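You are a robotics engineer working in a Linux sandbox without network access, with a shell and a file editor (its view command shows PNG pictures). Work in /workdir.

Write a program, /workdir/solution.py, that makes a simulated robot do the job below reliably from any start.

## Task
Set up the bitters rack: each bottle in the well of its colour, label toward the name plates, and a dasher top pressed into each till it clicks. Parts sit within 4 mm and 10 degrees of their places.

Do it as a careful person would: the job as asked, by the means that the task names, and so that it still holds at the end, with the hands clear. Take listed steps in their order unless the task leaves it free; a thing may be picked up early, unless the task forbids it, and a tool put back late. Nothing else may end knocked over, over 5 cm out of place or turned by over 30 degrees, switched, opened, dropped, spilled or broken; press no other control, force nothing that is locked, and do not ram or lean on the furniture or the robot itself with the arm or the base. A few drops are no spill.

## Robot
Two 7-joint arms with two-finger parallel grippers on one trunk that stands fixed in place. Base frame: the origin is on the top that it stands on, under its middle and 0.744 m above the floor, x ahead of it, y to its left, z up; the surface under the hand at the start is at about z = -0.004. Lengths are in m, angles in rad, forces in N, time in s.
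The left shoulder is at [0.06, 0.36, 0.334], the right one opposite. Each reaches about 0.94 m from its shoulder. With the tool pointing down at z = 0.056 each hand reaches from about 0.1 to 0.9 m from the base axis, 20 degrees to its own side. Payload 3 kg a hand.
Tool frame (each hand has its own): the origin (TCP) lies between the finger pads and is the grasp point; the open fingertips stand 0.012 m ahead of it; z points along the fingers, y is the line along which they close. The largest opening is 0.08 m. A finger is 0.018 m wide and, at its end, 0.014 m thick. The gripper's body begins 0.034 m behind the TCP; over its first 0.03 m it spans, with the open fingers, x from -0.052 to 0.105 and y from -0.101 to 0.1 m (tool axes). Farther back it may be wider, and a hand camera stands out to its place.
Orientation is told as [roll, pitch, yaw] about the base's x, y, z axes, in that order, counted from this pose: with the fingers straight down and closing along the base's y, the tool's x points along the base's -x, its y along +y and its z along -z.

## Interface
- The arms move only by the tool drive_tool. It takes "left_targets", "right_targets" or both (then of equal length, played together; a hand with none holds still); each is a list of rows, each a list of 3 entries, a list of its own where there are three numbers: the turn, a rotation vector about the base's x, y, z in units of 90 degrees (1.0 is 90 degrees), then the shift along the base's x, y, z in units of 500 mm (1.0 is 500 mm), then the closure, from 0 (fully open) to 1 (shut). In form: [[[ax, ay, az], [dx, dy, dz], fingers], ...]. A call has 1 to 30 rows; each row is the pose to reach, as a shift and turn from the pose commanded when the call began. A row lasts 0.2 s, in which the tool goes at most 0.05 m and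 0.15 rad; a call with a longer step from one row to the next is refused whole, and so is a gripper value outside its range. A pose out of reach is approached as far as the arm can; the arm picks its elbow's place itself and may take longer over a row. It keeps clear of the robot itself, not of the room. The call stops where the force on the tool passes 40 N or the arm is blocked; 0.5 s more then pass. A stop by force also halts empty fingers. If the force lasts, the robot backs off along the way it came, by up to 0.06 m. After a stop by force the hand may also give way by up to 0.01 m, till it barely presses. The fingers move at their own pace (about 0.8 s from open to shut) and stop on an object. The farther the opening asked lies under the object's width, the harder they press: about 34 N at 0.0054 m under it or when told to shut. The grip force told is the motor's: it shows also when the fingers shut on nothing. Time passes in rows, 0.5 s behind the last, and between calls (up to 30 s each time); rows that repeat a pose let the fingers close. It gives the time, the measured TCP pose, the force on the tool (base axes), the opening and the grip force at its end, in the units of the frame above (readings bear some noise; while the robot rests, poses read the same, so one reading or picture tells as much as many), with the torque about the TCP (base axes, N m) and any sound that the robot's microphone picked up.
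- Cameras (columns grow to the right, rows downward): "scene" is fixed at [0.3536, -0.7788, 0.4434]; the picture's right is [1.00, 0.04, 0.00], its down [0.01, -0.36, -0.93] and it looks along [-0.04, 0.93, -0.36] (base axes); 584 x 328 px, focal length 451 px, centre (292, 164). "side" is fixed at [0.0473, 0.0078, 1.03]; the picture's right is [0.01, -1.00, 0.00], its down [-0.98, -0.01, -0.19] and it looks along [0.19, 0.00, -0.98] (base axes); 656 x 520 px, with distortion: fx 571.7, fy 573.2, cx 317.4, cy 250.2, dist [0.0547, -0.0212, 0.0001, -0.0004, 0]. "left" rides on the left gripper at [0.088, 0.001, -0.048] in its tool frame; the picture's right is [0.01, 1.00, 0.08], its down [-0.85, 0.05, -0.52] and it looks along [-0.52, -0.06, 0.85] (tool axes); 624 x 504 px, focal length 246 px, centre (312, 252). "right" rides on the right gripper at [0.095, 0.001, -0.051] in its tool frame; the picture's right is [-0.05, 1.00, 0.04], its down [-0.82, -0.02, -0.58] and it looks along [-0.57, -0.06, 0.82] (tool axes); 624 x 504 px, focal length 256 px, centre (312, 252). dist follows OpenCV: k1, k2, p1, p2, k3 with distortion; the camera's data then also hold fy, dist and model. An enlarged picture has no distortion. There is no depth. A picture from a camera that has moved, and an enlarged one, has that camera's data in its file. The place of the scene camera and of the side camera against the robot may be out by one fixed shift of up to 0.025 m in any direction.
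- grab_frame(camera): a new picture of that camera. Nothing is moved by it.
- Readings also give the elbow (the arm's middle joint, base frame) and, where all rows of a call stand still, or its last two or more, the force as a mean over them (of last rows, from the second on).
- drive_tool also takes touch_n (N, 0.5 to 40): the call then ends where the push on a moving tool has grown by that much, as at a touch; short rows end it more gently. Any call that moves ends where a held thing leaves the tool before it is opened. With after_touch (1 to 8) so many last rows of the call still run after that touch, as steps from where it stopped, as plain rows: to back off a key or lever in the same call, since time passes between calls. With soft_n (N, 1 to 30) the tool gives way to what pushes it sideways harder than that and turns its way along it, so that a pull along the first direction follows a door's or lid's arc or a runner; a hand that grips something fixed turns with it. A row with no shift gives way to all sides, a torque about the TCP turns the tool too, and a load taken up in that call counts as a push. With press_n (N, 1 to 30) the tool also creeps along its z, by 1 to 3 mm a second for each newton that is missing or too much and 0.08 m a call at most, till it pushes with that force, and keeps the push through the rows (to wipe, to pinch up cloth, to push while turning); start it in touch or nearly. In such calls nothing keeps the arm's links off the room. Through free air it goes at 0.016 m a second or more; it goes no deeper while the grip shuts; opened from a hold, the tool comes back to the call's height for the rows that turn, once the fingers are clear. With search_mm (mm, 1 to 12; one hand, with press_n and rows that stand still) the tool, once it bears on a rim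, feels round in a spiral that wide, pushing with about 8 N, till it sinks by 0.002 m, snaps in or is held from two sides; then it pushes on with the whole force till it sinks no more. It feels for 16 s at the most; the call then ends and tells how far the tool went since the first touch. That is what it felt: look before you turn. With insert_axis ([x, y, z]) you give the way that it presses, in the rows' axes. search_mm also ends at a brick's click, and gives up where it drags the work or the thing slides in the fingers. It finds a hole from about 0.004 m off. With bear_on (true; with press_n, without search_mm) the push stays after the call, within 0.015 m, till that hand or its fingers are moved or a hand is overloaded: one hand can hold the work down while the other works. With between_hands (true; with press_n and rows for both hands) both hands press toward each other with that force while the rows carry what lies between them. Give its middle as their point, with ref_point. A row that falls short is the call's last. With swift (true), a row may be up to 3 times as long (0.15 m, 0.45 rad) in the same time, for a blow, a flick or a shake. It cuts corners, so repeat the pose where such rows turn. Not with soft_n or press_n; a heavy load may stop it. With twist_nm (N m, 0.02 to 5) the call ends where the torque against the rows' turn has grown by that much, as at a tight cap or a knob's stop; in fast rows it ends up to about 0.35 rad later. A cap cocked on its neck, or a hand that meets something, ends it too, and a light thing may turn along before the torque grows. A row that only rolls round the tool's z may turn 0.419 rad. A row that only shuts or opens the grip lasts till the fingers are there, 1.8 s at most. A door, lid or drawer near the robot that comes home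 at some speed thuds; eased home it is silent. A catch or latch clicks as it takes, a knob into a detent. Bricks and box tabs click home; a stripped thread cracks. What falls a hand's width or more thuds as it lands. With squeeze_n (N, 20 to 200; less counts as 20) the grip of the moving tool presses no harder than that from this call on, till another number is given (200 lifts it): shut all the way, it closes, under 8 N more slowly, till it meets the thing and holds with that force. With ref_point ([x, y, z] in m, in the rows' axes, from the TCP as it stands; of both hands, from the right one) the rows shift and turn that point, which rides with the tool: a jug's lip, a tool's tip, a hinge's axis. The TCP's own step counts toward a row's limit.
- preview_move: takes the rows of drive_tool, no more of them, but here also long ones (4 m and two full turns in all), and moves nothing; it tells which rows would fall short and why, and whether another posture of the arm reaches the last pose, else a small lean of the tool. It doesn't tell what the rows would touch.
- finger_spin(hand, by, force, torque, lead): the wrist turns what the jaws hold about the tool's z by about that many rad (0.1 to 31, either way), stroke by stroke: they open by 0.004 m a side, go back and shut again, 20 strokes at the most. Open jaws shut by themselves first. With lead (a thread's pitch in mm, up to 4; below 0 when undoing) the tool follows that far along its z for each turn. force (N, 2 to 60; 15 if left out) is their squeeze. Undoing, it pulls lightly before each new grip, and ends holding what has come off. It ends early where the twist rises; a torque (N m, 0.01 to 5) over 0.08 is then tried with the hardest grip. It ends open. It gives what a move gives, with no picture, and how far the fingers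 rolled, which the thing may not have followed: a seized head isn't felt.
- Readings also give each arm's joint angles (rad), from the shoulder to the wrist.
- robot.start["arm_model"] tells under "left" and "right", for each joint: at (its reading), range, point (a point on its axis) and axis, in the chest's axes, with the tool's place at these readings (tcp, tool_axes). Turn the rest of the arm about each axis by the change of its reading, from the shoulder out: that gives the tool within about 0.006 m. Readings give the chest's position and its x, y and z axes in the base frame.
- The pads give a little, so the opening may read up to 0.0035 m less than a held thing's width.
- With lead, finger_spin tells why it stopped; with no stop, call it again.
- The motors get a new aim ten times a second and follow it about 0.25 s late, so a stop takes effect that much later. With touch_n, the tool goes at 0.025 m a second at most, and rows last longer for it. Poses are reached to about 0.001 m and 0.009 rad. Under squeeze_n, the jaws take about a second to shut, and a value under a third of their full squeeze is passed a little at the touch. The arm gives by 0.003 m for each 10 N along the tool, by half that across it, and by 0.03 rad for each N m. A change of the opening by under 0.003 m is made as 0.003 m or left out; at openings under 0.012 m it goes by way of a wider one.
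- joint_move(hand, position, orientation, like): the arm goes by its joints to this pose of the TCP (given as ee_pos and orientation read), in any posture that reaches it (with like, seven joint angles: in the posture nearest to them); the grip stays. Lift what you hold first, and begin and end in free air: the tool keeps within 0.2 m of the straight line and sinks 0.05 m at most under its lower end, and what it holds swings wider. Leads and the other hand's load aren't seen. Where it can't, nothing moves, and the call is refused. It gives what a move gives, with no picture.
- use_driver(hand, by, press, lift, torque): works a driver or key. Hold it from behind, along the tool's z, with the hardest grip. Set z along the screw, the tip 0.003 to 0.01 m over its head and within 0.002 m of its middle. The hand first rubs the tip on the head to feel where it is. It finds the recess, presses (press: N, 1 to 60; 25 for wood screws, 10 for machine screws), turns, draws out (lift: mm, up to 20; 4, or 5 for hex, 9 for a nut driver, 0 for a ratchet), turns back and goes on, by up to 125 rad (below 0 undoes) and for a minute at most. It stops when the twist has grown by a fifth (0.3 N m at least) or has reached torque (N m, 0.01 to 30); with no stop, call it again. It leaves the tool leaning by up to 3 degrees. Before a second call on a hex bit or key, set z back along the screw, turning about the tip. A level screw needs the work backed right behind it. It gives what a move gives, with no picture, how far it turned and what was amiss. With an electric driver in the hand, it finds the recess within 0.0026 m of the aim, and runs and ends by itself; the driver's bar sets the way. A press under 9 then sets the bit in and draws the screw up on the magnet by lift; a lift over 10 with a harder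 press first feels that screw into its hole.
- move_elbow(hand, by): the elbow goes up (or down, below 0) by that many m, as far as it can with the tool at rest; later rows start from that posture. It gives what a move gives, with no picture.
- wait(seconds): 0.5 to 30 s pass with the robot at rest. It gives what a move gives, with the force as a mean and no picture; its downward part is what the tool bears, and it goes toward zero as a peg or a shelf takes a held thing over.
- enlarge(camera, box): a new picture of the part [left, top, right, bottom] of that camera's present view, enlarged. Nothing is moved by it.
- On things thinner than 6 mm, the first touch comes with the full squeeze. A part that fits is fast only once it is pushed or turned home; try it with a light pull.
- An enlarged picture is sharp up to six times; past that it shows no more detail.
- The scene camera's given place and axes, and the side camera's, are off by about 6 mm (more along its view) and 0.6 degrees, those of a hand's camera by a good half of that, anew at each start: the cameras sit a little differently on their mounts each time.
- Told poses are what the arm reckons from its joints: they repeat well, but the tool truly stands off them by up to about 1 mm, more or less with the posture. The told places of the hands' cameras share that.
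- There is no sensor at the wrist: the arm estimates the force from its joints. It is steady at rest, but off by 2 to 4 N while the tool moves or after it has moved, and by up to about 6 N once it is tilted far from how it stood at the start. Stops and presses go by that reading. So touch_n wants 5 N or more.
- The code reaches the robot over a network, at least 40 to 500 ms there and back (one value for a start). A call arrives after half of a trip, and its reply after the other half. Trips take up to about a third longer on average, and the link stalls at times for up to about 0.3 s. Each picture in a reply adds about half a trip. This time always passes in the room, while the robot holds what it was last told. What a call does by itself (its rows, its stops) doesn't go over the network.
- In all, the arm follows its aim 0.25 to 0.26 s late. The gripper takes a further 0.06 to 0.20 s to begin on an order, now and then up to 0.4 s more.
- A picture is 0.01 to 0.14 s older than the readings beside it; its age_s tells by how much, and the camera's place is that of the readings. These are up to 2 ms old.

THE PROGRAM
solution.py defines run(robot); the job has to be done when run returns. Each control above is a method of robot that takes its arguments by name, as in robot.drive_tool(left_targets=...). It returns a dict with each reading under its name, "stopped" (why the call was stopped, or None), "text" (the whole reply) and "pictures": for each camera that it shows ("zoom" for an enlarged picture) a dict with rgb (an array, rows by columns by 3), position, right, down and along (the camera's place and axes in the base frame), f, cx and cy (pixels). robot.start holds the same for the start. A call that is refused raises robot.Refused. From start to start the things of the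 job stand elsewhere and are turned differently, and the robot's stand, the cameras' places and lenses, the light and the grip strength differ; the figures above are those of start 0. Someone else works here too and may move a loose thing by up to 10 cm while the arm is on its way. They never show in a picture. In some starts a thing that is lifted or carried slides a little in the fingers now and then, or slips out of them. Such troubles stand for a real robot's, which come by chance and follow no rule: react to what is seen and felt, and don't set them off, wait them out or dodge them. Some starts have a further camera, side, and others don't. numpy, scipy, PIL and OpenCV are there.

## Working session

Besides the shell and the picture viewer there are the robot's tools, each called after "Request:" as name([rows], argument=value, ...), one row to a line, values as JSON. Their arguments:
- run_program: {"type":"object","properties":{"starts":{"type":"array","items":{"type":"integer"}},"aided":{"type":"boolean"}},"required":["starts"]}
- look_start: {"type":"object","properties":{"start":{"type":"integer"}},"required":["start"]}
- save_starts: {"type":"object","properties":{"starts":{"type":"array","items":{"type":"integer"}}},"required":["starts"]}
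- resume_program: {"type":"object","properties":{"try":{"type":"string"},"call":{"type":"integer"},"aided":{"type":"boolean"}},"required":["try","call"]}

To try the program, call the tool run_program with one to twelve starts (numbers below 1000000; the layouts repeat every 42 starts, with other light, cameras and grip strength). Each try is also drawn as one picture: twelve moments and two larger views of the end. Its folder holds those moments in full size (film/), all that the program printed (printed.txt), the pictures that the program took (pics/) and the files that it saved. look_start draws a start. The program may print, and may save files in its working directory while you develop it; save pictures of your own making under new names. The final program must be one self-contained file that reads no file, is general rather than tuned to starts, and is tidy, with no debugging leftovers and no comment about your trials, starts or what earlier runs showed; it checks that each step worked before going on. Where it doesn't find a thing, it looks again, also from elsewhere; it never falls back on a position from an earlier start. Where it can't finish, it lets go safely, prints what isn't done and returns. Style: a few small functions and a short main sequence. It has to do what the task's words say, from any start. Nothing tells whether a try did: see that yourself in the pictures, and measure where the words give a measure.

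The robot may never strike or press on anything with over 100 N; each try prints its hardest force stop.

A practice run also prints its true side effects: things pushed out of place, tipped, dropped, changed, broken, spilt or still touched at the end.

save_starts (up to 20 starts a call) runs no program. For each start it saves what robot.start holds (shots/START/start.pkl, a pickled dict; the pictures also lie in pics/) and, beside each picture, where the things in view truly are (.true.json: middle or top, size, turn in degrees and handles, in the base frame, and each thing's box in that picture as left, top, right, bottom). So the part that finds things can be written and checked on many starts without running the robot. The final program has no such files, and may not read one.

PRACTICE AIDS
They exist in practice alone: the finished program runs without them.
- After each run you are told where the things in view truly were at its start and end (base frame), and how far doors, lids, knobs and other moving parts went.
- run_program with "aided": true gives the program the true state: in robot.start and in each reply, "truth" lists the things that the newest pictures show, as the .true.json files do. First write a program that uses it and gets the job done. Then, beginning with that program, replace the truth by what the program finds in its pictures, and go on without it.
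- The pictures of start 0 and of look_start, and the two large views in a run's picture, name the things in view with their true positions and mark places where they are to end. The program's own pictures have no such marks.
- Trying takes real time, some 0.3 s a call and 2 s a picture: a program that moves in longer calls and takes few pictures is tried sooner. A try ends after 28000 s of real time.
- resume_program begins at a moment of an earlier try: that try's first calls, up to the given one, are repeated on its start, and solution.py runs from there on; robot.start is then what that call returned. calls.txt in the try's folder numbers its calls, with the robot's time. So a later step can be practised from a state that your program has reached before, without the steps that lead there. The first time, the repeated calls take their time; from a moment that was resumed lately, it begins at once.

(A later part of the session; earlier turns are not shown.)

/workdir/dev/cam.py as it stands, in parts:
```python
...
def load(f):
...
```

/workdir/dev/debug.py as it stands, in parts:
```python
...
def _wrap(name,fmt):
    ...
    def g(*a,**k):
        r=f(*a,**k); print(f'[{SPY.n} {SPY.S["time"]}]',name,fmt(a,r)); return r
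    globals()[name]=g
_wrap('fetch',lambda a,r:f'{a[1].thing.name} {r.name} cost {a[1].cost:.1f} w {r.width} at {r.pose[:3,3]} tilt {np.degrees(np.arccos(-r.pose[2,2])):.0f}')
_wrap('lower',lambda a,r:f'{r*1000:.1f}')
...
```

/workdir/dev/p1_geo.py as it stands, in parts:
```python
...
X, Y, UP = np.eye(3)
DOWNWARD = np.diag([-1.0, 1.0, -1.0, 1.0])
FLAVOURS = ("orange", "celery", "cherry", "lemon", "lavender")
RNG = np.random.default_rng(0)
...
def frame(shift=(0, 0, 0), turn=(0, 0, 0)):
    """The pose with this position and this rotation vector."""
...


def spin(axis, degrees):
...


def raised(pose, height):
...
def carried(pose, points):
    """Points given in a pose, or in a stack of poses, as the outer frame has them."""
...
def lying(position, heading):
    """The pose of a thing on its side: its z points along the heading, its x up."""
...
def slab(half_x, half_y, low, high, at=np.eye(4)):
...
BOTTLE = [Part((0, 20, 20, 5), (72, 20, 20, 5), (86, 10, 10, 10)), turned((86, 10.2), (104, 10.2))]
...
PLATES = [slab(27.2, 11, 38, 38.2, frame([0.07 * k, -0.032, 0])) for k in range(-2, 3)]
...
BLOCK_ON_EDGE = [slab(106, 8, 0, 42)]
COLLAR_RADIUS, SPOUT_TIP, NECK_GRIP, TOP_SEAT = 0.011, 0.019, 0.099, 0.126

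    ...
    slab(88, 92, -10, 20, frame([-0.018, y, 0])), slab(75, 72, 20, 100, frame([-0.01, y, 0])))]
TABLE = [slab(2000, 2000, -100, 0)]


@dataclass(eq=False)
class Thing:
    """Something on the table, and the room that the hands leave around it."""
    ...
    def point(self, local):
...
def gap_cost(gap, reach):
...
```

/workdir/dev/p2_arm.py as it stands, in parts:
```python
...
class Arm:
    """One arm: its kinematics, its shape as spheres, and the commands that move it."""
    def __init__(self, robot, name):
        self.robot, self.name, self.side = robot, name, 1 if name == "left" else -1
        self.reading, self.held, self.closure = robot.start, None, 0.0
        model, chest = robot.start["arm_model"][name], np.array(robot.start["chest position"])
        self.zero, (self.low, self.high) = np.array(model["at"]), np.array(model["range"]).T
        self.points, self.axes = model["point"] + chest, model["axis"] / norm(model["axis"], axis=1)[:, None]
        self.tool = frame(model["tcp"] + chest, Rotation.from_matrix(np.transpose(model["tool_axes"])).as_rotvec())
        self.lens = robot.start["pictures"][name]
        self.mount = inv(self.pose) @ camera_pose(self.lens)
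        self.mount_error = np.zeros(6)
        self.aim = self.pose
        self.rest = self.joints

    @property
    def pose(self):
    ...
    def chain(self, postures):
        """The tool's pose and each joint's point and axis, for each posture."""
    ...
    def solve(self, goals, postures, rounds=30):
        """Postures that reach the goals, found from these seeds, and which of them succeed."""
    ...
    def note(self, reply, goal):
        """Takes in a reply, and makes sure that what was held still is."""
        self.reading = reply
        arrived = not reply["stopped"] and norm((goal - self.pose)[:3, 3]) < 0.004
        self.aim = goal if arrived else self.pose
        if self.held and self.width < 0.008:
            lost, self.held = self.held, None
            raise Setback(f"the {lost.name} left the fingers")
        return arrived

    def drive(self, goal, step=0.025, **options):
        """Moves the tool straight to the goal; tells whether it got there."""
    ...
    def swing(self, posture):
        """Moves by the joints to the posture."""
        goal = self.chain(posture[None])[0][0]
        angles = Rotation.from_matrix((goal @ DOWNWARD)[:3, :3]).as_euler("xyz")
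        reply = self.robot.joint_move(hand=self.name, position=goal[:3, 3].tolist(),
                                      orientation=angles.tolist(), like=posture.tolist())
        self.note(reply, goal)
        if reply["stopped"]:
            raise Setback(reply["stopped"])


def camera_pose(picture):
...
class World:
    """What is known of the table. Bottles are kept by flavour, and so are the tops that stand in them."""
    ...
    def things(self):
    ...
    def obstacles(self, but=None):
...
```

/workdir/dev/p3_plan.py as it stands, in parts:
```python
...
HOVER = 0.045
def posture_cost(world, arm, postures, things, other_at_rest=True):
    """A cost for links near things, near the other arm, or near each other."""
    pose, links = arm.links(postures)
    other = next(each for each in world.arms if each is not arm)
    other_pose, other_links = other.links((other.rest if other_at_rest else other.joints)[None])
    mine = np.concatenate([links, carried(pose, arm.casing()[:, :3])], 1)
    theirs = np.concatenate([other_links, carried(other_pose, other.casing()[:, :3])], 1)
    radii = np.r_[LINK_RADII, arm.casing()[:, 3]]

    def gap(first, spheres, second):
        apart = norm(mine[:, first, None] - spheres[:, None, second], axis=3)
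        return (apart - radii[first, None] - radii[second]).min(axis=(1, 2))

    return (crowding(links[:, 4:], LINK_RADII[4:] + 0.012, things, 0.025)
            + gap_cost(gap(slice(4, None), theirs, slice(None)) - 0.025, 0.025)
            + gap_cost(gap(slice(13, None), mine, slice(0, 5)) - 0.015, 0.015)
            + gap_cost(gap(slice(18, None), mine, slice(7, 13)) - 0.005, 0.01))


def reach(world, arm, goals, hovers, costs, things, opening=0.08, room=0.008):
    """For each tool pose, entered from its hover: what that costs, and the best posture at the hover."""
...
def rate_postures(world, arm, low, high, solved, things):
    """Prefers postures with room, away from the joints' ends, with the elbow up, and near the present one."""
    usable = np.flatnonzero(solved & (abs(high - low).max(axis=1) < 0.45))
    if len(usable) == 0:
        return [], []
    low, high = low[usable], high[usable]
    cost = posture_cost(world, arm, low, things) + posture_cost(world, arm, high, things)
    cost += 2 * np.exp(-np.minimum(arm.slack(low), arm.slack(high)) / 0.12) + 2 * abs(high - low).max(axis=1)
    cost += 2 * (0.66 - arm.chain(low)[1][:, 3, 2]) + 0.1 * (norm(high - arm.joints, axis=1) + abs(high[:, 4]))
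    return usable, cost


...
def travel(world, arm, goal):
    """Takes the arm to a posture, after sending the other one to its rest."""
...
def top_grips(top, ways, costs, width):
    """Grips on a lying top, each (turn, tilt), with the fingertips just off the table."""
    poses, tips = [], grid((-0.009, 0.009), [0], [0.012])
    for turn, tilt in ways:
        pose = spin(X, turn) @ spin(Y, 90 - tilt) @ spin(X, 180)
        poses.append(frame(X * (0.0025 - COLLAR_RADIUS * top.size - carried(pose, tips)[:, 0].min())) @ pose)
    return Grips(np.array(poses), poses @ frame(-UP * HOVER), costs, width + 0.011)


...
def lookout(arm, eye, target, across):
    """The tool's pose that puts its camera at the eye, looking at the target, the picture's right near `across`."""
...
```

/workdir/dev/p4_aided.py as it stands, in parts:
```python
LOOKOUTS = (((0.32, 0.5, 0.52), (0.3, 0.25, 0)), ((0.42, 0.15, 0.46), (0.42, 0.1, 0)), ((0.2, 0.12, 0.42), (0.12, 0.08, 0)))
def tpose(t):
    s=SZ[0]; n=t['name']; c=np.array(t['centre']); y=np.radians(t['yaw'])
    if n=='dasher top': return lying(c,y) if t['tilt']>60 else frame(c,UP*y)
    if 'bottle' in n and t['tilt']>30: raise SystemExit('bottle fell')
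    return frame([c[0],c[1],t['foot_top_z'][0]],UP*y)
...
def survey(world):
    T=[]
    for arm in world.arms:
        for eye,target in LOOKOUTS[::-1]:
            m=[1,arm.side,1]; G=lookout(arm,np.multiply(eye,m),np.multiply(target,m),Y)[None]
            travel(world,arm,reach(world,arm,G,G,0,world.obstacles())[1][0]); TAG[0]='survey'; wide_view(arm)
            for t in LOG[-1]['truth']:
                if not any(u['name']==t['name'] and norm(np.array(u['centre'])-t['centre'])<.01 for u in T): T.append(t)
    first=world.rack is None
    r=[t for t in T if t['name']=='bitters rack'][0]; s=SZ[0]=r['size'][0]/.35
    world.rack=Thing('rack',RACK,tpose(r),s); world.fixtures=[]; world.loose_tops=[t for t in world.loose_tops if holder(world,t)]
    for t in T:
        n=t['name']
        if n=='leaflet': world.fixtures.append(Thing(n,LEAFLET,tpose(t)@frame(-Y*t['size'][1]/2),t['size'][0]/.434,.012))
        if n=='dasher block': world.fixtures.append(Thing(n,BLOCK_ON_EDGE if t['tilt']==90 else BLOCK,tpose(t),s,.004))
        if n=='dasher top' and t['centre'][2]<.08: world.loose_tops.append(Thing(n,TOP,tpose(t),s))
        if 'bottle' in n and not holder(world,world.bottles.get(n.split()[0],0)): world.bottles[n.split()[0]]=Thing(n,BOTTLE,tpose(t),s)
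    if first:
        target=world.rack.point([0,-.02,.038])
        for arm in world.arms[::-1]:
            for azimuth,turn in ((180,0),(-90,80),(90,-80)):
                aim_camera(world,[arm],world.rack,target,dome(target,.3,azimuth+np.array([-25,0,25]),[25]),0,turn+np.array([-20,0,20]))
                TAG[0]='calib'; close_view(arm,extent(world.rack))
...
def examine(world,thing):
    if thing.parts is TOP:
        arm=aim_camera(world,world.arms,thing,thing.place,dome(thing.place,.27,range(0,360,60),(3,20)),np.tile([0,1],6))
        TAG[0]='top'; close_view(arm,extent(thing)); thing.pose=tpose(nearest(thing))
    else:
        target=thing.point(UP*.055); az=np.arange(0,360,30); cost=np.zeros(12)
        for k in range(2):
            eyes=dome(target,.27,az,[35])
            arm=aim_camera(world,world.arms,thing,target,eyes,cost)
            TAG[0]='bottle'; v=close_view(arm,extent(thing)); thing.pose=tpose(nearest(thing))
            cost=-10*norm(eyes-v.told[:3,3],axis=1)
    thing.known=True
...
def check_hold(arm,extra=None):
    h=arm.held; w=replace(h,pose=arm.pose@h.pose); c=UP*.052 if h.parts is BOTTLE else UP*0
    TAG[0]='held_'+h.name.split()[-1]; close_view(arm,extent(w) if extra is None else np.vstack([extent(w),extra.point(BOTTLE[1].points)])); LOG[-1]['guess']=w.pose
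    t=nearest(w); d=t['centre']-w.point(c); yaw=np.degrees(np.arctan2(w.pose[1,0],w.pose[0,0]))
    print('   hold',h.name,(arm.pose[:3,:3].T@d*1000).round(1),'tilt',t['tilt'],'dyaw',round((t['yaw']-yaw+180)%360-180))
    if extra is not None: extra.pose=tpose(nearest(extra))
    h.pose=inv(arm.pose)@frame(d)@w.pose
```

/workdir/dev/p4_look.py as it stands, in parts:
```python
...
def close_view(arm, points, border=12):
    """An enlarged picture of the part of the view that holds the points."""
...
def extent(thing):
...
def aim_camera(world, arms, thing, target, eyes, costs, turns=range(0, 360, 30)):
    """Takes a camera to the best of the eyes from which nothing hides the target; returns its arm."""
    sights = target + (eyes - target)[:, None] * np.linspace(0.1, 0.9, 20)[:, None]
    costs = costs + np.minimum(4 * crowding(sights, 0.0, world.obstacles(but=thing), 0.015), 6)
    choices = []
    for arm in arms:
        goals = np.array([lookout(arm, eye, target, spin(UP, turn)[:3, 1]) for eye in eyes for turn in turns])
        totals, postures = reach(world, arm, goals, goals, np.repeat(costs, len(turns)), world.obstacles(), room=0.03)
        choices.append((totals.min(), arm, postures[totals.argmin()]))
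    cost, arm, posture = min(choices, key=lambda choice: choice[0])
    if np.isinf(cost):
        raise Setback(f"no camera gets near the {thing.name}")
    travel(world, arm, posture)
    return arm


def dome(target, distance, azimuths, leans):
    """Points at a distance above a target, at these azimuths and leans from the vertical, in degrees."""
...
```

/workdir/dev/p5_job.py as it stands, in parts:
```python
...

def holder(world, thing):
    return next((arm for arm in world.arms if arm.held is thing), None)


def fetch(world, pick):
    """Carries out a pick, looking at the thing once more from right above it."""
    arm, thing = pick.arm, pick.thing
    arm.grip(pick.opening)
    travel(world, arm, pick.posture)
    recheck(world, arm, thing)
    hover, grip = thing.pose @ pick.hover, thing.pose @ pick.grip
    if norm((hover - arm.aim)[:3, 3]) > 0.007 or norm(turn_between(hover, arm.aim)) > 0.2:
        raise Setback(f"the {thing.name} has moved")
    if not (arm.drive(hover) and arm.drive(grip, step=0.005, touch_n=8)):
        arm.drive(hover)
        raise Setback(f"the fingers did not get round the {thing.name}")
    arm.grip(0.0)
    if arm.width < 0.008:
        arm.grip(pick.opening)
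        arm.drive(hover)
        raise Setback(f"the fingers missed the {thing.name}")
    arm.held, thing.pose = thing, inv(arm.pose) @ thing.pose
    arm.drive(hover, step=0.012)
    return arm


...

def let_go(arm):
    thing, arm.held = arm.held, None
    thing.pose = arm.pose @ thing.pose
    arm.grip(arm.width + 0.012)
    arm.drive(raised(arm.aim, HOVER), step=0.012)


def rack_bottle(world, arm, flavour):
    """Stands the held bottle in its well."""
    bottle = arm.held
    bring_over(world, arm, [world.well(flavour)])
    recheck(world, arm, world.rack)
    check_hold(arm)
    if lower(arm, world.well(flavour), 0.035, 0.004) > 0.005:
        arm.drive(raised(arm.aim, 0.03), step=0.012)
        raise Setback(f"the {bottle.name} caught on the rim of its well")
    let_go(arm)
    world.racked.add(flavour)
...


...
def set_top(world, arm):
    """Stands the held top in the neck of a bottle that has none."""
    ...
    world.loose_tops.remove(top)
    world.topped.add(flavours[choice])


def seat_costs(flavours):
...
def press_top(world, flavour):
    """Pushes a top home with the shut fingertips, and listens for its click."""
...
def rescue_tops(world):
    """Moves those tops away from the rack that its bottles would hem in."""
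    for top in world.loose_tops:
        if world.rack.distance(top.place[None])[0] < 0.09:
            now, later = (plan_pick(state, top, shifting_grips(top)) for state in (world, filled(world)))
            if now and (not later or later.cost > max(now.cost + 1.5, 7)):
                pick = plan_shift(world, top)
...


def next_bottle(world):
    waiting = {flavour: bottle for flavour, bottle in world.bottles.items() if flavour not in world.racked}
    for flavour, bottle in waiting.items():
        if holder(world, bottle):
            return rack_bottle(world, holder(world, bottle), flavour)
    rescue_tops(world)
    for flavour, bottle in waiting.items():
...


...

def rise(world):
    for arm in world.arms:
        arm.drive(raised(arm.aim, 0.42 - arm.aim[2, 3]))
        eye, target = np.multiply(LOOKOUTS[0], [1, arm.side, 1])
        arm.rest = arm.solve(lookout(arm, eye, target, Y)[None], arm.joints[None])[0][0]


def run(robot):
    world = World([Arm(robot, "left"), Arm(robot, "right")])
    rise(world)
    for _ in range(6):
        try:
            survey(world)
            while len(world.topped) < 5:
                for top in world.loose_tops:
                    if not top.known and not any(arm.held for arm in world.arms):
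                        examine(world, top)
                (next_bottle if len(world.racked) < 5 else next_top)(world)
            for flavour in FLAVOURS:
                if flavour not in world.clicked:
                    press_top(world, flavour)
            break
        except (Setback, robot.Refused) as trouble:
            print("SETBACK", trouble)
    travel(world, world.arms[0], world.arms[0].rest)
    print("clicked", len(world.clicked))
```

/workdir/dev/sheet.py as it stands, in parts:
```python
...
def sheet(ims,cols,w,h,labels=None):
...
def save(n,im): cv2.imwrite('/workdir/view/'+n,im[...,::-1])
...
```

```bash
cd /workdir/dev; cat > probe.py <<'E'
import re
def run(robot):
    world = World([Arm(robot, "left"), Arm(robot, "right")])
    rise(world)
    A,B=world.arms
    travel(world,A,A.rest)
    for yaw in (-90,-150):
        G=(frame([.33,.05,.25])@spin(UP,yaw)@DOWNWARD)[None]
        c,q=reach(world,A,G,G,0,world.obstacles()); print('yaw',yaw,c,q.round(2))
        travel(world,A,q[0])
        for z in (.03,.12,.2,.3,.45):
            out=[]
            for y in (-.06,0,.06,.12):
                xs=np.arange(.29,-.005,-.01)
                rows=[[[0,0,0],((np.array([x,y,z])-A.aim[:3,3])/.5).tolist(),0] for x in xs]
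                t=robot.preview_move(left_targets=rows)['text']
                m=re.search(r'\(row (\d+): ([^;]*); short by ([\d.]+)',t)
                out.append(f'y{y}: x{xs[int(m[1])-1]:.2f}+{m[3]} {m[2][-22:]}' if m else t[:60])
            print(z,out)
E
cat p1_geo.py p2_arm.py p3_plan.py p4_look.py p4_aided.py p5_job.py probe.py > ../solution.py
```

```text
(no output)
```

Request:
run_program(starts=[0], aided=true)

```text
start 0: the program ran to its end; ended at 33 s after 46 calls; force stops 0; side effects: none; picture: runs/010_start0/film.png
truly, at the start (base frame, m): bitters rack middle [0.403, -0.018, 0.015], turned -103.0 degrees; orange bitters bottle middle [0.324, 0.339, 0.048], turned -173.0 degrees; celery bitters bottle middle [0.239, -0.256, 0.048], turned -32.0 degrees; cherry bitters bottle middle [0.1, 0.078, 0.048], turned -80.0 degrees; lemon bitters bottle middle [0.377, 0.228, 0.048], turned -62.0 degrees; lavender bitters bottle middle [0.012, -0.129, 0.048], turned 47.0 degrees; dasher top middle [0.262, 0.102, 0.007], turned 40.0 degrees; dasher top middle [0.187, 0.195, 0.007], turned 89.0 degrees; dasher top middle [0.159, 0.118, 0.007], turned -92.0 degrees; dasher top middle [0.087, -0.072, 0.007], turned -158.0 degrees; dasher top middle [0.285, -0.062, 0.007], turned 73.0 degrees; leaflet middle [0.59, -0.052, 0.134], turned -99.0 degrees
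truly, at the end (base frame, m): bitters rack middle [0.403, -0.018, 0.015], turned -103.0 degrees; orange bitters bottle middle [0.324, 0.339, 0.048], turned -173.0 degrees; celery bitters bottle middle [0.239, -0.256, 0.048], turned -32.0 degrees; cherry bitters bottle middle [0.1, 0.078, 0.048], turned -80.0 degrees; lemon bitters bottle middle [0.377, 0.228, 0.048], turned -62.0 degrees; lavender bitters bottle middle [0.012, -0.129, 0.048], turned 47.0 degrees; dasher top middle [0.262, 0.102, 0.007], turned 40.0 degrees; dasher top middle [0.187, 0.195, 0.007], turned 89.0 degrees; dasher top middle [0.159, 0.118, 0.007], turned -92.0 degrees; dasher top middle [0.087, -0.072, 0.007], turned -158.0 degrees; dasher top middle [0.285, -0.062, 0.007], turned 73.0 degrees; dasher block middle [0.204, -0.042, 0.004], turned -93.0 degrees; leaflet middle [0.59, -0.052, 0.134], turned -99.0 degrees
yaw -90 [0.22172823] [[ 0.85 -0.29  0.    2.62  0.    0.82 -0.72]]
0.03 ["y-0.06: x0.08+0.01  meet the robot's body", "y0: x0.13+0.005  meet the robot's body", "y0.06: x0.07+0.011  meet the robot's body", 'every row is in reach']
0.12 ["y-0.06: x0.05+0.009  meet the robot's body", "y0: x0.10+0.006  meet the robot's body", "y0.06: x0.01+0.01  meet the robot's body", 'y0.12: x0.15+0.004 (1 is at the shoulder)']
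0.2 ["y-0.06: x-0.00+0.005  meet the robot's body", "y0: x0.08+0.009  meet the robot's body", 'every row is in reach', 'y0.12: x0.07+0.01 (1 is at the shoulder)']
0.3 ['every row is in reach', "y0: x0.06+0.006  meet the robot's body", 'every row is in reach', 'every row is in reach']
0.45 ['every row is in reach', "y0: x0.03+0.004  meet the robot's body", 'every row is in reach', 'every row is in reach']
yaw -150 [0.16772102] [[ 0.84 -0.29  0.01  2.62  0.01  0.82 -1.77]]
0.03 ["y-0.06: x0.09+0.004  meet the robot's body", "y0: x0.08+0.005  meet the robot's body", "y0.06: x0.06+0.004  meet the robot's body", 'every row is in reach']
0.12 ["y-0.06: x0.06+0.007  meet the robot's body", "y0: x0.05+0.005  meet the robot's body", 'every row is in reach', 'y0.12: x0.15+0.004 (1 is at the shoulder)']
0.2 ["y-0.06: x0.04+0.009  meet the robot's body", "y0: x0.03+0.006  meet the robot's body", 'every row is in reach', 'y0.12: x0.07+0.01 (1 is at the shoulder)']
0.3 ["y-0.06: x0.02+0.009  meet the robot's body", "y0: x0.01+0.005  meet the robot's body", 'every row is in reach', 'every row is in reach']
0.45 ['every row is in reach', 'every row is in reach', 'every row is in reach', 'every row is in reach']
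```

```bash
cd /workdir/dev; cat > probe.py <<'E'
def run(robot):
    world = World([Arm(robot, "left"), Arm(robot, "right")])
    rise(world)
    A,B=world.arms
    travel(world,A,A.rest)
    a=np.array([0.412, 0.082, 0.045, 1.984, 0.038, 1.325, 0.286]); b=np.array([1.273, 0.519, 0.017, 1.859, -0.012, 0.763, 0.999])
    def go(q,tag):
        try: A.swing(q); print(tag,'ok',(A.joints-q).round(2),A.pose[:3,3].round(3),A.reading['left_elbow']); return True
        except robot.Refused as e: print(tag,'refused'); return False
    travel(world,A,a)
    go(b,'full')
    for k in (.5,.7,.8,.9,.95,1): go(a+(b-a)*k,k)
    travel(world,A,a)
    for z in (.14,.25):
      for x,y in ((.2,-.15),(.16,-.15),(.16,0),(.12,0),(.09,0),(.12,-.1)):
        G=(frame([x,y,z])@spin(UP,-170)@DOWNWARD)[None]
        q,ok=A.solve(G,np.array([[1.3,0,0,2.4,0,.8,-1.6]]))
        go(q[0],(x,y,z,q.round(2)))
      travel(world,A,a)
E
cat p1_geo.py p2_arm.py p3_plan.py p4_look.py p4_aided.py p5_job.py probe.py > ../solution.py
```

```text
(no output)
```

Request:
run_program(starts=[0], aided=true)

```text
start 0: the program ran to its end; ended at 54 s after 27 calls; force stops 0; side effects: none; picture: runs/011_start0/film.png
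truly, at the start (base frame, m): bitters rack middle [0.403, -0.018, 0.015], turned -103.0 degrees; orange bitters bottle middle [0.324, 0.339, 0.048], turned -173.0 degrees; celery bitters bottle middle [0.239, -0.256, 0.048], turned -32.0 degrees; cherry bitters bottle middle [0.1, 0.078, 0.048], turned -80.0 degrees; lemon bitters bottle middle [0.377, 0.228, 0.048], turned -62.0 degrees; lavender bitters bottle middle [0.012, -0.129, 0.048], turned 47.0 degrees; dasher top middle [0.262, 0.102, 0.007], turned 40.0 degrees; dasher top middle [0.187, 0.195, 0.007], turned 89.0 degrees; dasher top middle [0.159, 0.118, 0.007], turned -92.0 degrees; dasher top middle [0.087, -0.072, 0.007], turned -158.0 degrees; dasher top middle [0.285, -0.062, 0.007], turned 73.0 degrees; leaflet middle [0.59, -0.052, 0.134], turned -99.0 degrees
truly, at the end (base frame, m): bitters rack middle [0.403, -0.018, 0.015], turned -103.0 degrees; orange bitters bottle middle [0.324, 0.339, 0.048], turned -173.0 degrees; celery bitters bottle middle [0.239, -0.256, 0.048], turned -32.0 degrees; cherry bitters bottle middle [0.1, 0.078, 0.048], turned -80.0 degrees; lemon bitters bottle middle [0.377, 0.228, 0.048], turned -62.0 degrees; lavender bitters bottle middle [0.012, -0.129, 0.048], turned 47.0 degrees; dasher top middle [0.262, 0.102, 0.007], turned 40.0 degrees; dasher top middle [0.187, 0.195, 0.007], turned 89.0 degrees; dasher top middle [0.159, 0.118, 0.007], turned -92.0 degrees; dasher top middle [0.087, -0.072, 0.007], turned -158.0 degrees; dasher top middle [0.285, -0.062, 0.007], turned 73.0 degrees; leaflet middle [0.59, -0.052, 0.134], turned -99.0 degrees
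0.   -0.   -0.    0.    0.    0.01] [ 0.436 -0.093  0.228] [0.1731, 0.2289, 0.611]
0.7 ok [-0.02 -0.    0.02  0.   -0.01  0.    0.01] [ 0.369 -0.167  0.193] [0.1631, 0.1939, 0.5961]
0.8 ok [-0.05 -0.    0.05  0.   -0.02 -0.    0.01] [ 0.33  -0.201  0.176] [0.1573, 0.1772, 0.587]
0.9 ok [-0.02  0.    0.02 -0.   -0.02  0.    0.01] [ 0.286 -0.231  0.158] [0.1419, 0.1581, 0.5769]
0.95 ok [-0.03 -0.    0.03  0.   -0.03 -0.01  0.02] [ 0.263 -0.244  0.149] [0.137, 0.1509, 0.5731]
1 refused
(0.2, -0.15, 0.14, array([[ 1.3 ,  0.25,  0.  ,  2.3 , -0.  ,  0.59, -1.66]])) ok [-0.06  0.    0.05 -0.   -0.02 -0.    0.01] [ 0.2  -0.15  0.14] [0.106, 0.209, 0.6199]
(0.16, -0.15, 0.14, array([[ 1.34,  0.23,  0.04,  2.33, -0.01,  0.58, -1.58]])) ok [ 0.05 -0.   -0.04  0.    0.02 -0.   -0.01] [ 0.16 -0.15  0.14] [0.089, 0.2109, 0.6231]
(0.16, 0, 0.14, array([[ 1.3 , -0.12,  0.  ,  2.81,  0.  ,  0.45, -1.67]])) ok [ 0.01  0.   -0.01  0.   -0.   -0.01  0.  ] [ 0.16 -0.    0.14] [0.0722, 0.3169, 0.6579]
(0.12, 0, 0.14, array([[ 1.35, -0.14,  0.06,  2.84,  0.02,  0.44, -1.57]])) ok [-0.  0.  0.  0.  0. -0.  0.] [ 0.12 -0.    0.14] [0.063, 0.3221, 0.658]
(0.09, 0, 0.14, array([[ 1.4 , -0.15,  0.1 ,  2.85,  0.03,  0.44, -1.5 ]])) ok [-0.01  0.    0.01 -0.    0.   -0.   -0.  ] [ 0.09 -0.    0.14] [0.057, 0.3249, 0.659]
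(0.12, -0.1, 0.14, array([[ 1.37,  0.1 ,  0.07,  2.52, -0.01,  0.52, -1.52]])) ok [-0.03  0.    0.03 -0.   -0.    0.    0.  ] [ 0.12 -0.1   0.14] [0.0781, 0.247, 0.6401]
(0.2, -0.15, 0.25, array([[ 1.3 ,  0.04,  0.  ,  2.24, -0.  ,  0.86, -1.66]])) ok [-0.22  0.    0.22 -0.   -0.01  0.    0.01] [ 0.2  -0.15  0.25] [0.0891, 0.2671, 0.646]
(0.16, -0.15, 0.25, array([[ 1.34,  0.02,  0.04,  2.27, -0.  ,  0.85, -1.59]])) ok [-0.22  0.    0.22 -0.   -0.01  0.    0.01] [ 0.16 -0.15  0.25] [0.079, 0.2729, 0.6478]
(0.16, 0, 0.25, array([[ 1.3 , -0.42, -0.  ,  2.73, -0.  ,  0.83, -1.67]])) ok [-0.01  0.    0.01  0.    0.01 -0.   -0.01] [0.16 0.   0.25] [0.0439, 0.41, 0.6559]
(0.12, 0, 0.25, array([[ 1.36, -0.45,  0.05,  2.76,  0.03,  0.83, -1.58]])) ok [-0.03  0.    0.03 -0.    0.02  0.   -0.01] [ 0.119 -0.001  0.25 ] [0.0391, 0.419, 0.6551]
(0.09, 0, 0.25, array([[ 1.4 , -0.46,  0.09,  2.77,  0.05,  0.84, -1.52]])) ok [-0.04  0.    0.04 -0.    0.02 -0.   -0.02] [ 0.09  -0.001  0.25 ] [0.0361, 0.4229, 0.654]
(0.12, -0.1, 0.25, array([[ 1.37, -0.14,  0.07,  2.46,  0.01,  0.82, -1.54]])) ok [-0.05  0.    0.05 -0.    0.01  0.   -0.01] [ 0.12  -0.101  0.25 ] [0.0599, 0.32, 0.6578]
```

```bash
cd /workdir/dev
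cat > runlog.py <<'E'
import pickle,glob,os,sys
from cam import *
def runs(pat='*'): return sorted(d for d in glob.glob(f'/workdir/runs/{pat}') if os.path.exists(d+'/log.pkl'))
def log(d):
    L=pickle.load(open(d+'/log.pkl','rb'))
    fs=sorted((f for f in glob.glob(d+'/pics/*.png') if not os.path.basename(f).startswith('000_')),key=lambda f:int(os.path.basename(f).split('_')[0]))
    for l,f in zip(L,fs): l['file']=f
    return [l for l in L if 'file' in l]
if __name__=='__main__':
    from sheet import sheet,save
    pat,tags,cols,w=sys.argv[1],sys.argv[2].split(','),int(sys.argv[3]),int(sys.argv[4]); sl=eval('np.s_[%s]'%(sys.argv[5] if len(sys.argv)>5 else ':'))
    L=[l for d in runs(pat+'*') for l in log(d) if l['tag'] in tags or tags==['all']][sl]
    save('a.jpg',sheet([load(l['file'])['rgb'] for l in L],cols,w,w*504//624,[l['file'].split('/')[3][:3]+'/'+os.path.basename(l['file'])[:3]+' '+l['tag'] for l in L]))
E
python3 runlog.py 009 survey,calib 4 400 :12
```

```text
(no output)
```

View /workdir/view/a.jpg

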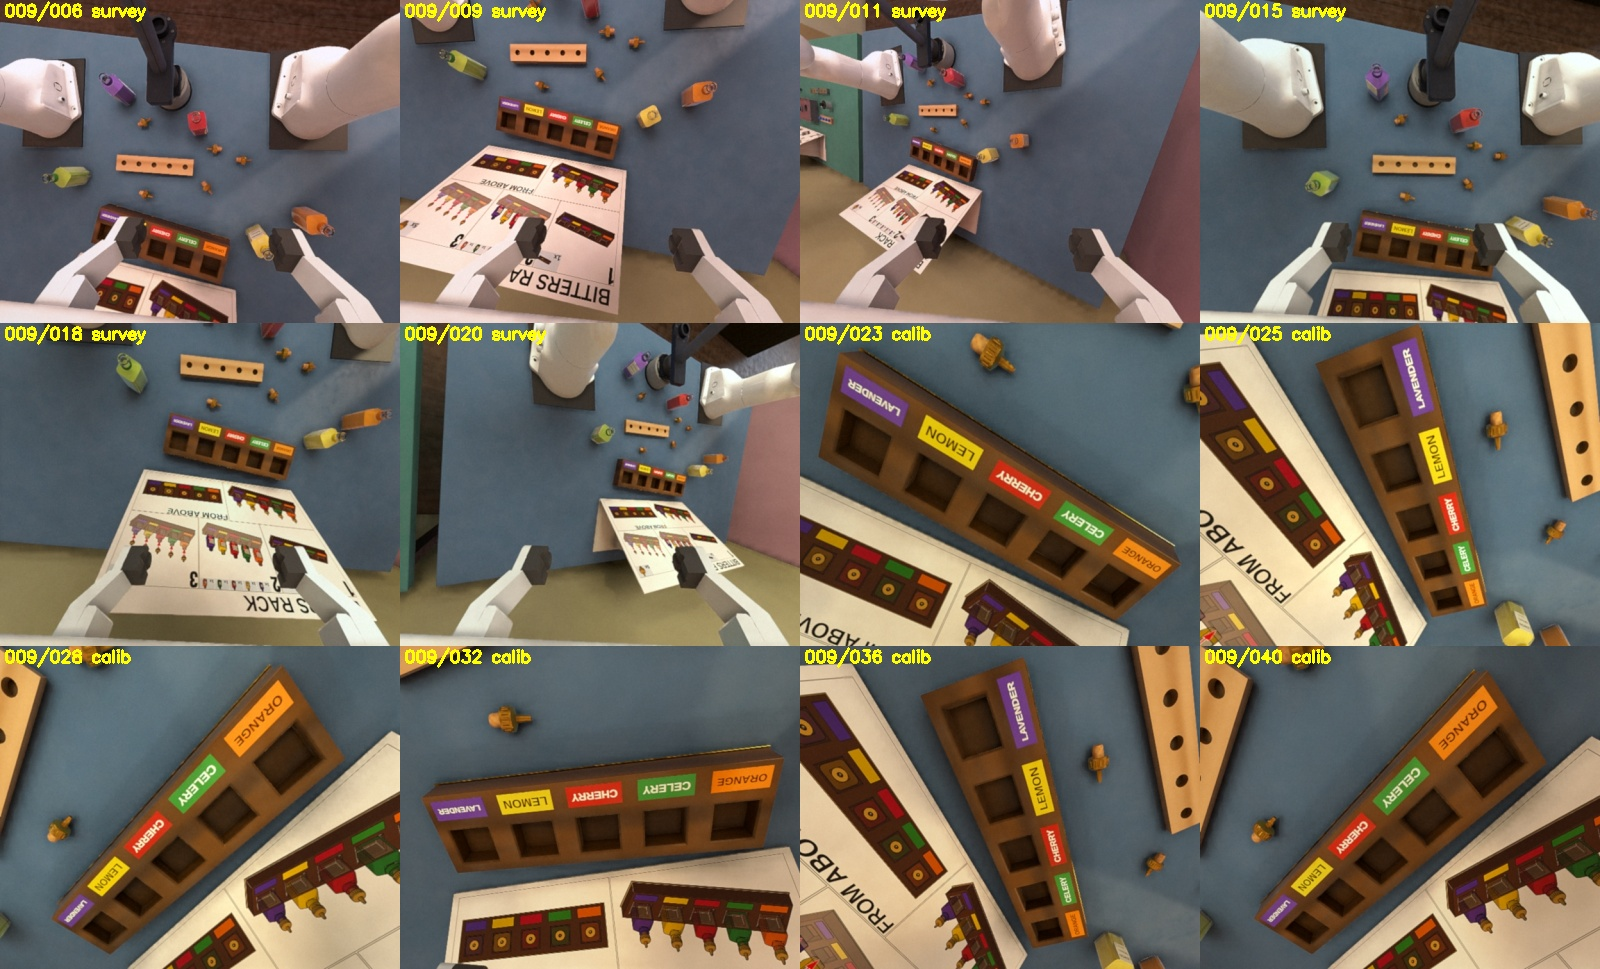

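```bash
cd /workdir/dev; python3 - <<'E'
from runlog import *
from sheet import sheet,save
L=log(runs('009*')[0]); P=[]
for tag,n in (('top',4),('bottle',4),('wide',2),('re_bottle',4),('re_rack',1),('held_bottle',3)): P+=[l for l in L if l['tag']==tag][:n]
save('a.jpg',sheet([load(l['file'])['rgb'] for l in P],6,280,226,[l['tag'] for l in P]))
E
```

```text
(no output)
```

View /workdir/view/a.jpg

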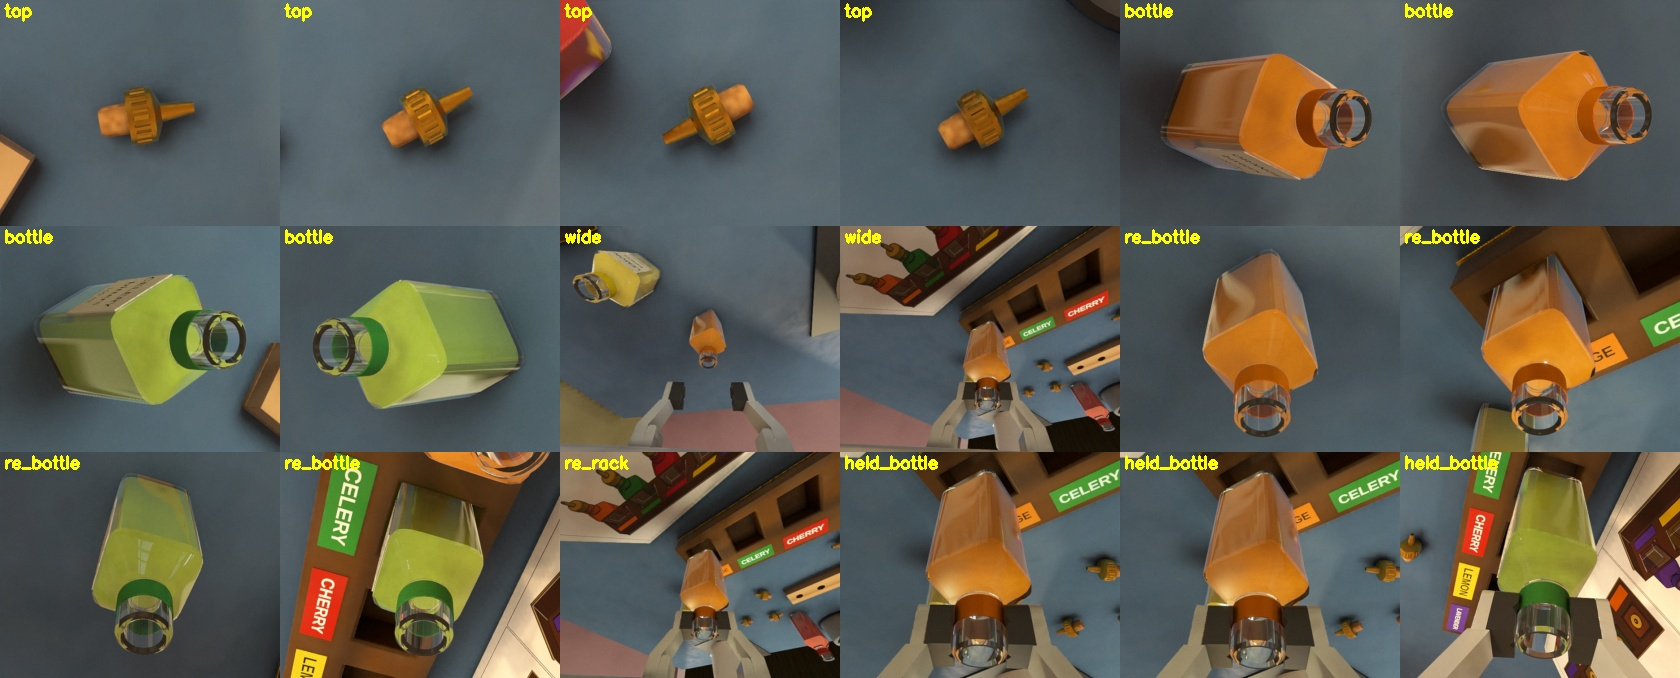

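```bash
cd /workdir/dev; cat > t2.py <<'E'
from offplan import *
np.set_printoptions(precision=2,suppress=True,linewidth=160)
P=np.vstack([p.points[::2] for p in PLATES]); C=np.array([0,-.03,.038])
def cam(d,az,lean,turn,look=None):
    eye=C+d*(spin(UP,az)@spin(Y,lean))[:3,2]; al=(C-eye)/d if look is None else -(spin(UP,az)@spin(Y,look))[:3,2]
    dn=np.cross(al,spin(UP,turn)[:3,0]); dn/=norm(dn)
    return camera_pose(dict(position=eye,right=np.cross(dn,al),down=dn,along=al))
def obs(V,x,noise=None):
    Q=carried(frame(x[6:9],UP*x[9]),P*(1+x[10])); o=[]
    for i,v in enumerate(V):
        T=v@frame(x[:3],x[3:6])
        if noise is not None: T=T@frame(noise[i,:3],noise[i,3:])
        l=carried(inv(T),Q); o.append(l[:,:2]/l[:,2:])
    return np.concatenate(o).ravel()
pr=np.array([.003,.003,.005,.006,.006,.006])
def ev(name,V):
    E=[]
    for _ in range(60):
        t=np.r_[RNG.normal(0,pr),np.zeros(5)]; y=obs(V,t,RNG.normal(0,[.0003]*3+[.0005]*3,(len(V),6))); y+=RNG.normal(0,.0004,len(y))
        x=least_squares(lambda x:np.r_[(obs(V,x)-y)/.002,x[:6]/pr],np.zeros(11)).x; E.append(x-t)
    print(name,np.std(E,0)*1000)
ev('now',[cam(.3,-90,25,0),cam(.3,0,25,80),cam(.3,180,25,-80)])
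ev('lean40',[cam(.3,-90,25,0),cam(.3,0,40,80),cam(.3,180,40,-80)])
ev('dist',[cam(.42,-90,25,0),cam(.2,-90,10,0),cam(.27,0,25,80),cam(.27,180,25,-80)])
ev('dist45',[cam(.36,-90,45,0),cam(.2,-90,10,0),cam(.25,0,30,80),cam(.25,180,30,-80)])
ev('offaxis',[cam(.25,-90,40,0),cam(.25,0,25,0,0),cam(.25,180,25,0,0),cam(.25,0,25,80),cam(.25,180,25,-80)])
ev('five',[cam(.45,-90,10,0),cam(.22,-90,45,0),cam(.2,-90,5,0),cam(.25,0,30,80),cam(.25,180,30,-80)])
ev('six',[cam(.45,-90,10,0),cam(.22,-90,45,0),cam(.2,-90,5,0),cam(.25,0,30,80),cam(.25,180,30,-80),cam(.25,-90,20,180)])
ev('seven',[cam(.45,-90,10,0),cam(.22,-90,45,0),cam(.25,0,25,0,0),cam(.25,180,25,0,0),cam(.25,0,30,80),cam(.25,180,30,-80),cam(.25,-90,20,180)])
E
OMP_NUM_THREADS=1 python3 t2.py
```

```text
now [ 0.81  2.43  4.65  1.69  2.75  5.01  0.24  0.53  6.6   5.23 23.43]
lean40 [ 0.89  1.6   4.95  1.09  3.    4.8   0.3   0.59  2.6   5.1  17.11]
dist [0.58 0.66 2.85 2.1  1.9  6.54 0.32 0.35 2.58 6.74 3.36]
dist45 [0.57 0.56 1.74 0.89 2.24 4.25 0.28 0.31 1.01 4.68 4.56]
offaxis [0.33 0.61 0.86 1.93 1.11 1.69 0.2  0.23 0.55 1.69 2.26]
five [0.37 0.71 1.14 1.56 1.38 3.27 0.24 0.25 0.79 3.58 4.01]
six [0.4  0.5  0.99 1.57 1.35 3.53 0.16 0.2  0.4  3.78 3.58]
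seven [0.25 0.39 0.59 1.38 0.87 1.76 0.17 0.16 0.33 1.85 2.19]
```

```bash
cd /workdir/dev; sed -i '/^ev(/d' t2.py; cat >> t2.py <<'E'
w=mk(0); A=w.arms[0]; R=inv(w.rack.pose)
LO=(((0.32, 0.5, 0.52), (0.3, 0.25, 0)), ((0.42, 0.15, 0.46), (0.42, 0.1, 0)), ((0.2, 0.12, 0.42), (0.12, 0.08, 0)))
S=[R@lookout(A,np.array(e),t,Y)@A.mount for e,t in LO]
ev('S+now',S+[cam(.3,-90,25,0),cam(.3,0,25,80),cam(.3,180,25,-80)])
ev('S2+now',S[:2]+[cam(.3,-90,25,0),cam(.3,0,25,80),cam(.3,180,25,-80)])
ev('S2+near',S[:2]+[cam(.25,-90,45,0),cam(.25,0,30,80),cam(.25,180,30,-80)])
ev('S2+near2',S[:2]+[cam(.25,-90,45,0),cam(.25,0,30,-80),cam(.25,180,30,80)])
ev('S2+near4',S[:2]+[cam(.25,-90,45,0),cam(.25,0,30,80),cam(.25,180,30,-80),cam(.24,-90,5,170)])
ev('S2+near4b',S[:2]+[cam(.25,-90,45,170),cam(.25,0,35,80),cam(.25,180,35,-80),cam(.24,-90,5,0)])
E
OMP_NUM_THREADS=1 python3 t2.py
```

```text
S+now [0.5  0.77 1.13 1.52 1.28 1.67 0.19 0.24 0.82 1.7  1.94]
S2+now [0.4  0.81 1.06 1.91 0.96 3.08 0.2  0.17 0.99 2.96 2.24]
S2+near [0.38 0.87 0.94 1.59 1.04 2.67 0.18 0.22 1.01 2.75 3.32]
S2+near2 [0.42 0.48 0.75 1.36 1.09 2.11 0.2  0.2  0.35 2.07 2.64]
S2+near4 [0.34 0.53 0.74 1.46 0.95 2.18 0.14 0.24 0.56 2.14 2.29]
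S2+near4b [0.31 0.35 0.66 1.12 0.92 1.66 0.15 0.18 0.29 1.5  2.27]
```

```bash
cd /workdir/dev; python3 - <<'E'
import re
def sub(f,a,b):
    s=open(f).read(); assert s.count(a)==1,(f,a,s.count(a)); open(f,'w').write(s.replace(a,b))
sub('p1_geo.py','0.099, 0.126','0.099, 0.1125')
sub('p1_geo.py','TABLE = [slab(2000, 2000, -100, 0)]\n','''TABLE = [slab(2000, 2000, -100, 0)]
# The hands stay inside these planes (normal, offset), clear of the walls round the table.
ROOM = np.array([(1, 0.2, 0, 0.73), (1, -0.2, 0, 0.73), (0.15, 1, 0, 0.78), (0, -1, 0, 0.85),
                 (-1, 0, 0, 0.15), (0, 0, 1, 0.88)])
''')
sub('p2_arm.py','        self.rest = self.joints\n','        self.rest, self.barred = self.joints, []\n')
sub('p2_arm.py','''        reply = self.robot.joint_move(hand=self.name, position=goal[:3, 3].tolist(),
                                      orientation=angles.tolist(), like=posture.tolist())
''','''        try:
            reply = self.robot.joint_move(hand=self.name, position=goal[:3, 3].tolist(),
                                          orientation=angles.tolist(), like=posture.tolist())
        except self.robot.Refused:
            self.barred.append(posture)
            raise
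''')
sub('p3_plan.py','''slice(None)) - 0.025, 0.025)
''','''slice(None)) - 0.08, 0.025)
            + gap_cost((ROOM[:, 3] - mine[:, 13:] @ ROOM[:, :3].T - radii[13:, None]).min(axis=(1, 2)), 0.02)
            + sum(5 * np.exp(-norm(postures - barred, axis=1) / 0.3) for barred in arm.barred)
''')
sub('p3_plan.py','''    cost += 2 * (0.66 - arm.chain(low)[1][:, 3, 2]) + 0.1 * (norm(high - arm.joints, axis=1) + abs(high[:, 4]))
    return usable, cost''','''    points = arm.chain(low)[1]
    cost += 2 * (0.66 - points[:, 3, 2]) + 3 * np.maximum(-arm.side * points[:, 5, 1], 0)
    return usable, cost + 0.1 * (norm(high - arm.joints, axis=1) + abs(high[:, 4]))''')
sub('p3_plan.py','''carried(pose, tips)[:, 0].min())) @ pose)''','''carried(pose, tips)[:, 0].min()) + UP * 0.0025) @ pose)''')
sub('p4_look.py','''0.015), 6)
''','''0.015), 6) + 30 * np.maximum(0.16 - eyes[:, 0], 0)
''')
sub('p4_aided.py','''            for azimuth,turn in ((180,0),(-90,80),(90,-80)):
                aim_camera(world,[arm],world.rack,target,dome(target,.3,azimuth+np.array([-25,0,25]),[25]),0,turn+np.array([-20,0,20]))''','''            for azimuth,lean,turn in ((180,5,0),(90,33,80),(-90,33,-80),(180,42,-160)):
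                aim_camera(world,[arm],world.rack,target,dome(target,.3,arm.side*azimuth+np.array([-25,0,25]),[lean]),0,arm.side*turn+np.array([-20,0,20]))''')
sub('p4_aided.py','dome(target,.27,az,[35])','dome(target,.27,az,[47])')
sub('p4_aided.py',"raise SystemExit('bottle fell')","print('FELL',t); return lying(c,y)")
sub('p4_aided.py',"world.fixtures=[]; world.loose_tops=[t for t in world.loose_tops if holder(world,t)]","world.fixtures=[]; old=world.things(); world.loose_tops=[]")
sub('p4_aided.py'," and not holder(world,world.bottles.get(n.split()[0],0))","")
sub('p4_aided.py',"    if first:\n","""    for t in world.things(): t.known=any(o.known and o.name==t.name and norm(o.place-t.place)<.004 for o in old)
    if not first:
        for t in world.things():
            if t not in world.fixtures and not any(o.name==t.name and norm(o.place-t.place)<.004 for o in old): print('  NEW PLACE',t.name,t.place)
    if first:
""")
s=open('p5_job.py').read()
a=s.index('def holder'); b=s.index('def fetch'); s=s[:a]+s[b:]
s=s.replace('''    arm.held, thing.pose = thing, inv(arm.pose) @ thing.pose
    arm.drive(hover, step=0.012)
    return arm
''','''    arm.held, arm.origin, thing.pose = thing, (pick.posture, hover, grip), inv(arm.pose) @ thing.pose
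    arm.drive(hover, step=0.012)
    return arm


def put_back(world):
    """Returns whatever a hand holds to where it came from."""
    for arm in world.arms:
        if arm.held:
            posture, hover, grip = arm.origin
            travel(world, arm, posture)
            arm.drive(hover)
            arm.drive(grip, step=0.005, touch_n=7)
            let_go(arm, hover)
''')
s=s.replace('''def let_go(arm):
''','''def let_go(arm, hover=None):
''').replace('''    arm.drive(raised(arm.aim, HOVER), step=0.012)
''','''    arm.drive(raised(arm.aim, HOVER) if hover is None else hover, step=0.012)
''').replace('0.035, 0.004) > 0.005','0.035, 0.004) > 0.012')
s=s.replace('''    for flavour, bottle in waiting.items():
        if holder(world, bottle):
            return rack_bottle(world, holder(world, bottle), flavour)
''','').replace('''    for top in world.loose_tops:
        if holder(world, top):
            return set_top(world, holder(world, top))
''','').replace('''    world.topped.add(flavours[choice])
''','''    world.topped.add(flavours[choice])
    TAG[0] = 'seated'; close_view(arm, np.vstack([extent(top), bottle.point(BOTTLE[1].points)]))
''')
s=s[:s.index('def rise')]+'''def rise(world):
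    for arm in world.arms:
        arm.drive(raised(arm.aim, 0.42 - arm.aim[2, 3]))
        arm.drive(frame([0.46, 0.36 * arm.side, 0.42]) @ DOWNWARD)
        eye, target = np.multiply(LOOKOUTS[0], [1, arm.side, 1])
        arm.rest = arm.solve(lookout(arm, eye, target, Y)[None], np.array([[-0.5, -0.3, 0, 2, 0, 1.8, -0.5]]))[0][0]


def run(robot):
    world = World([Arm(robot, "left"), Arm(robot, "right")])
    world.fixtures = [Thing("unseen", [slab(200, 900, 0, 290)], frame(X * 0.62))]
    rise(world)
    for _ in range(8):
        try:
            put_back(world)
            survey(world)
            if len(world.clicked) == 5:
                break
            while len(world.topped) < 5:
                for top in world.loose_tops:
                    if not top.known:
                        examine(world, top)
                (next_bottle if len(world.racked) < 5 else next_top)(world)
            for flavour in FLAVOURS:
                if flavour not in world.clicked:
                    press_top(world, flavour)
        except (Setback, robot.Refused) as trouble:
            print("SETBACK", SPY.n, trouble)
    print("clicked", len(world.clicked))
'''
open('p5_job.py','w').write(s)
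sub('p2_arm.py','self.reading, self.held, self.closure = robot.start, None, 0.0','self.reading, self.held, self.origin, self.closure = robot.start, None, None, 0.0')
sub('p2_arm.py','''            lost, self.held = self.held, None
''','''            lost, self.held = self.held, None
            lost.pose, lost.known = frame(-UP), False
''')
sub('debug.py',"""f'{a[1].thing.name} {r.name} cost {a[1].cost:.1f} w {r.width} at {r.pose[:3,3]} tilt""","""f'{a[1].thing.name[:6]} {r.name[0]} c{a[1].cost:.1f} w{r.width*1000:.1f} tilt""")
sub('debug.py',"""print(f'[{SPY.n} {SPY.S["time"]}]',name,fmt(a,r))""","""print(f'[{SPY.n}]',name,fmt(a,r))""")
sub('p4_aided.py',"print('   hold',h.name,","print('   hold',")
E
cat > build_aided.sh <<'E'
cd /workdir/dev; cat p1_geo.py p2_arm.py p3_plan.py p4_look.py p4_aided.py p5_job.py debug.py > ../solution.py
E
sh build_aided.sh
```

```text
(no output)
```

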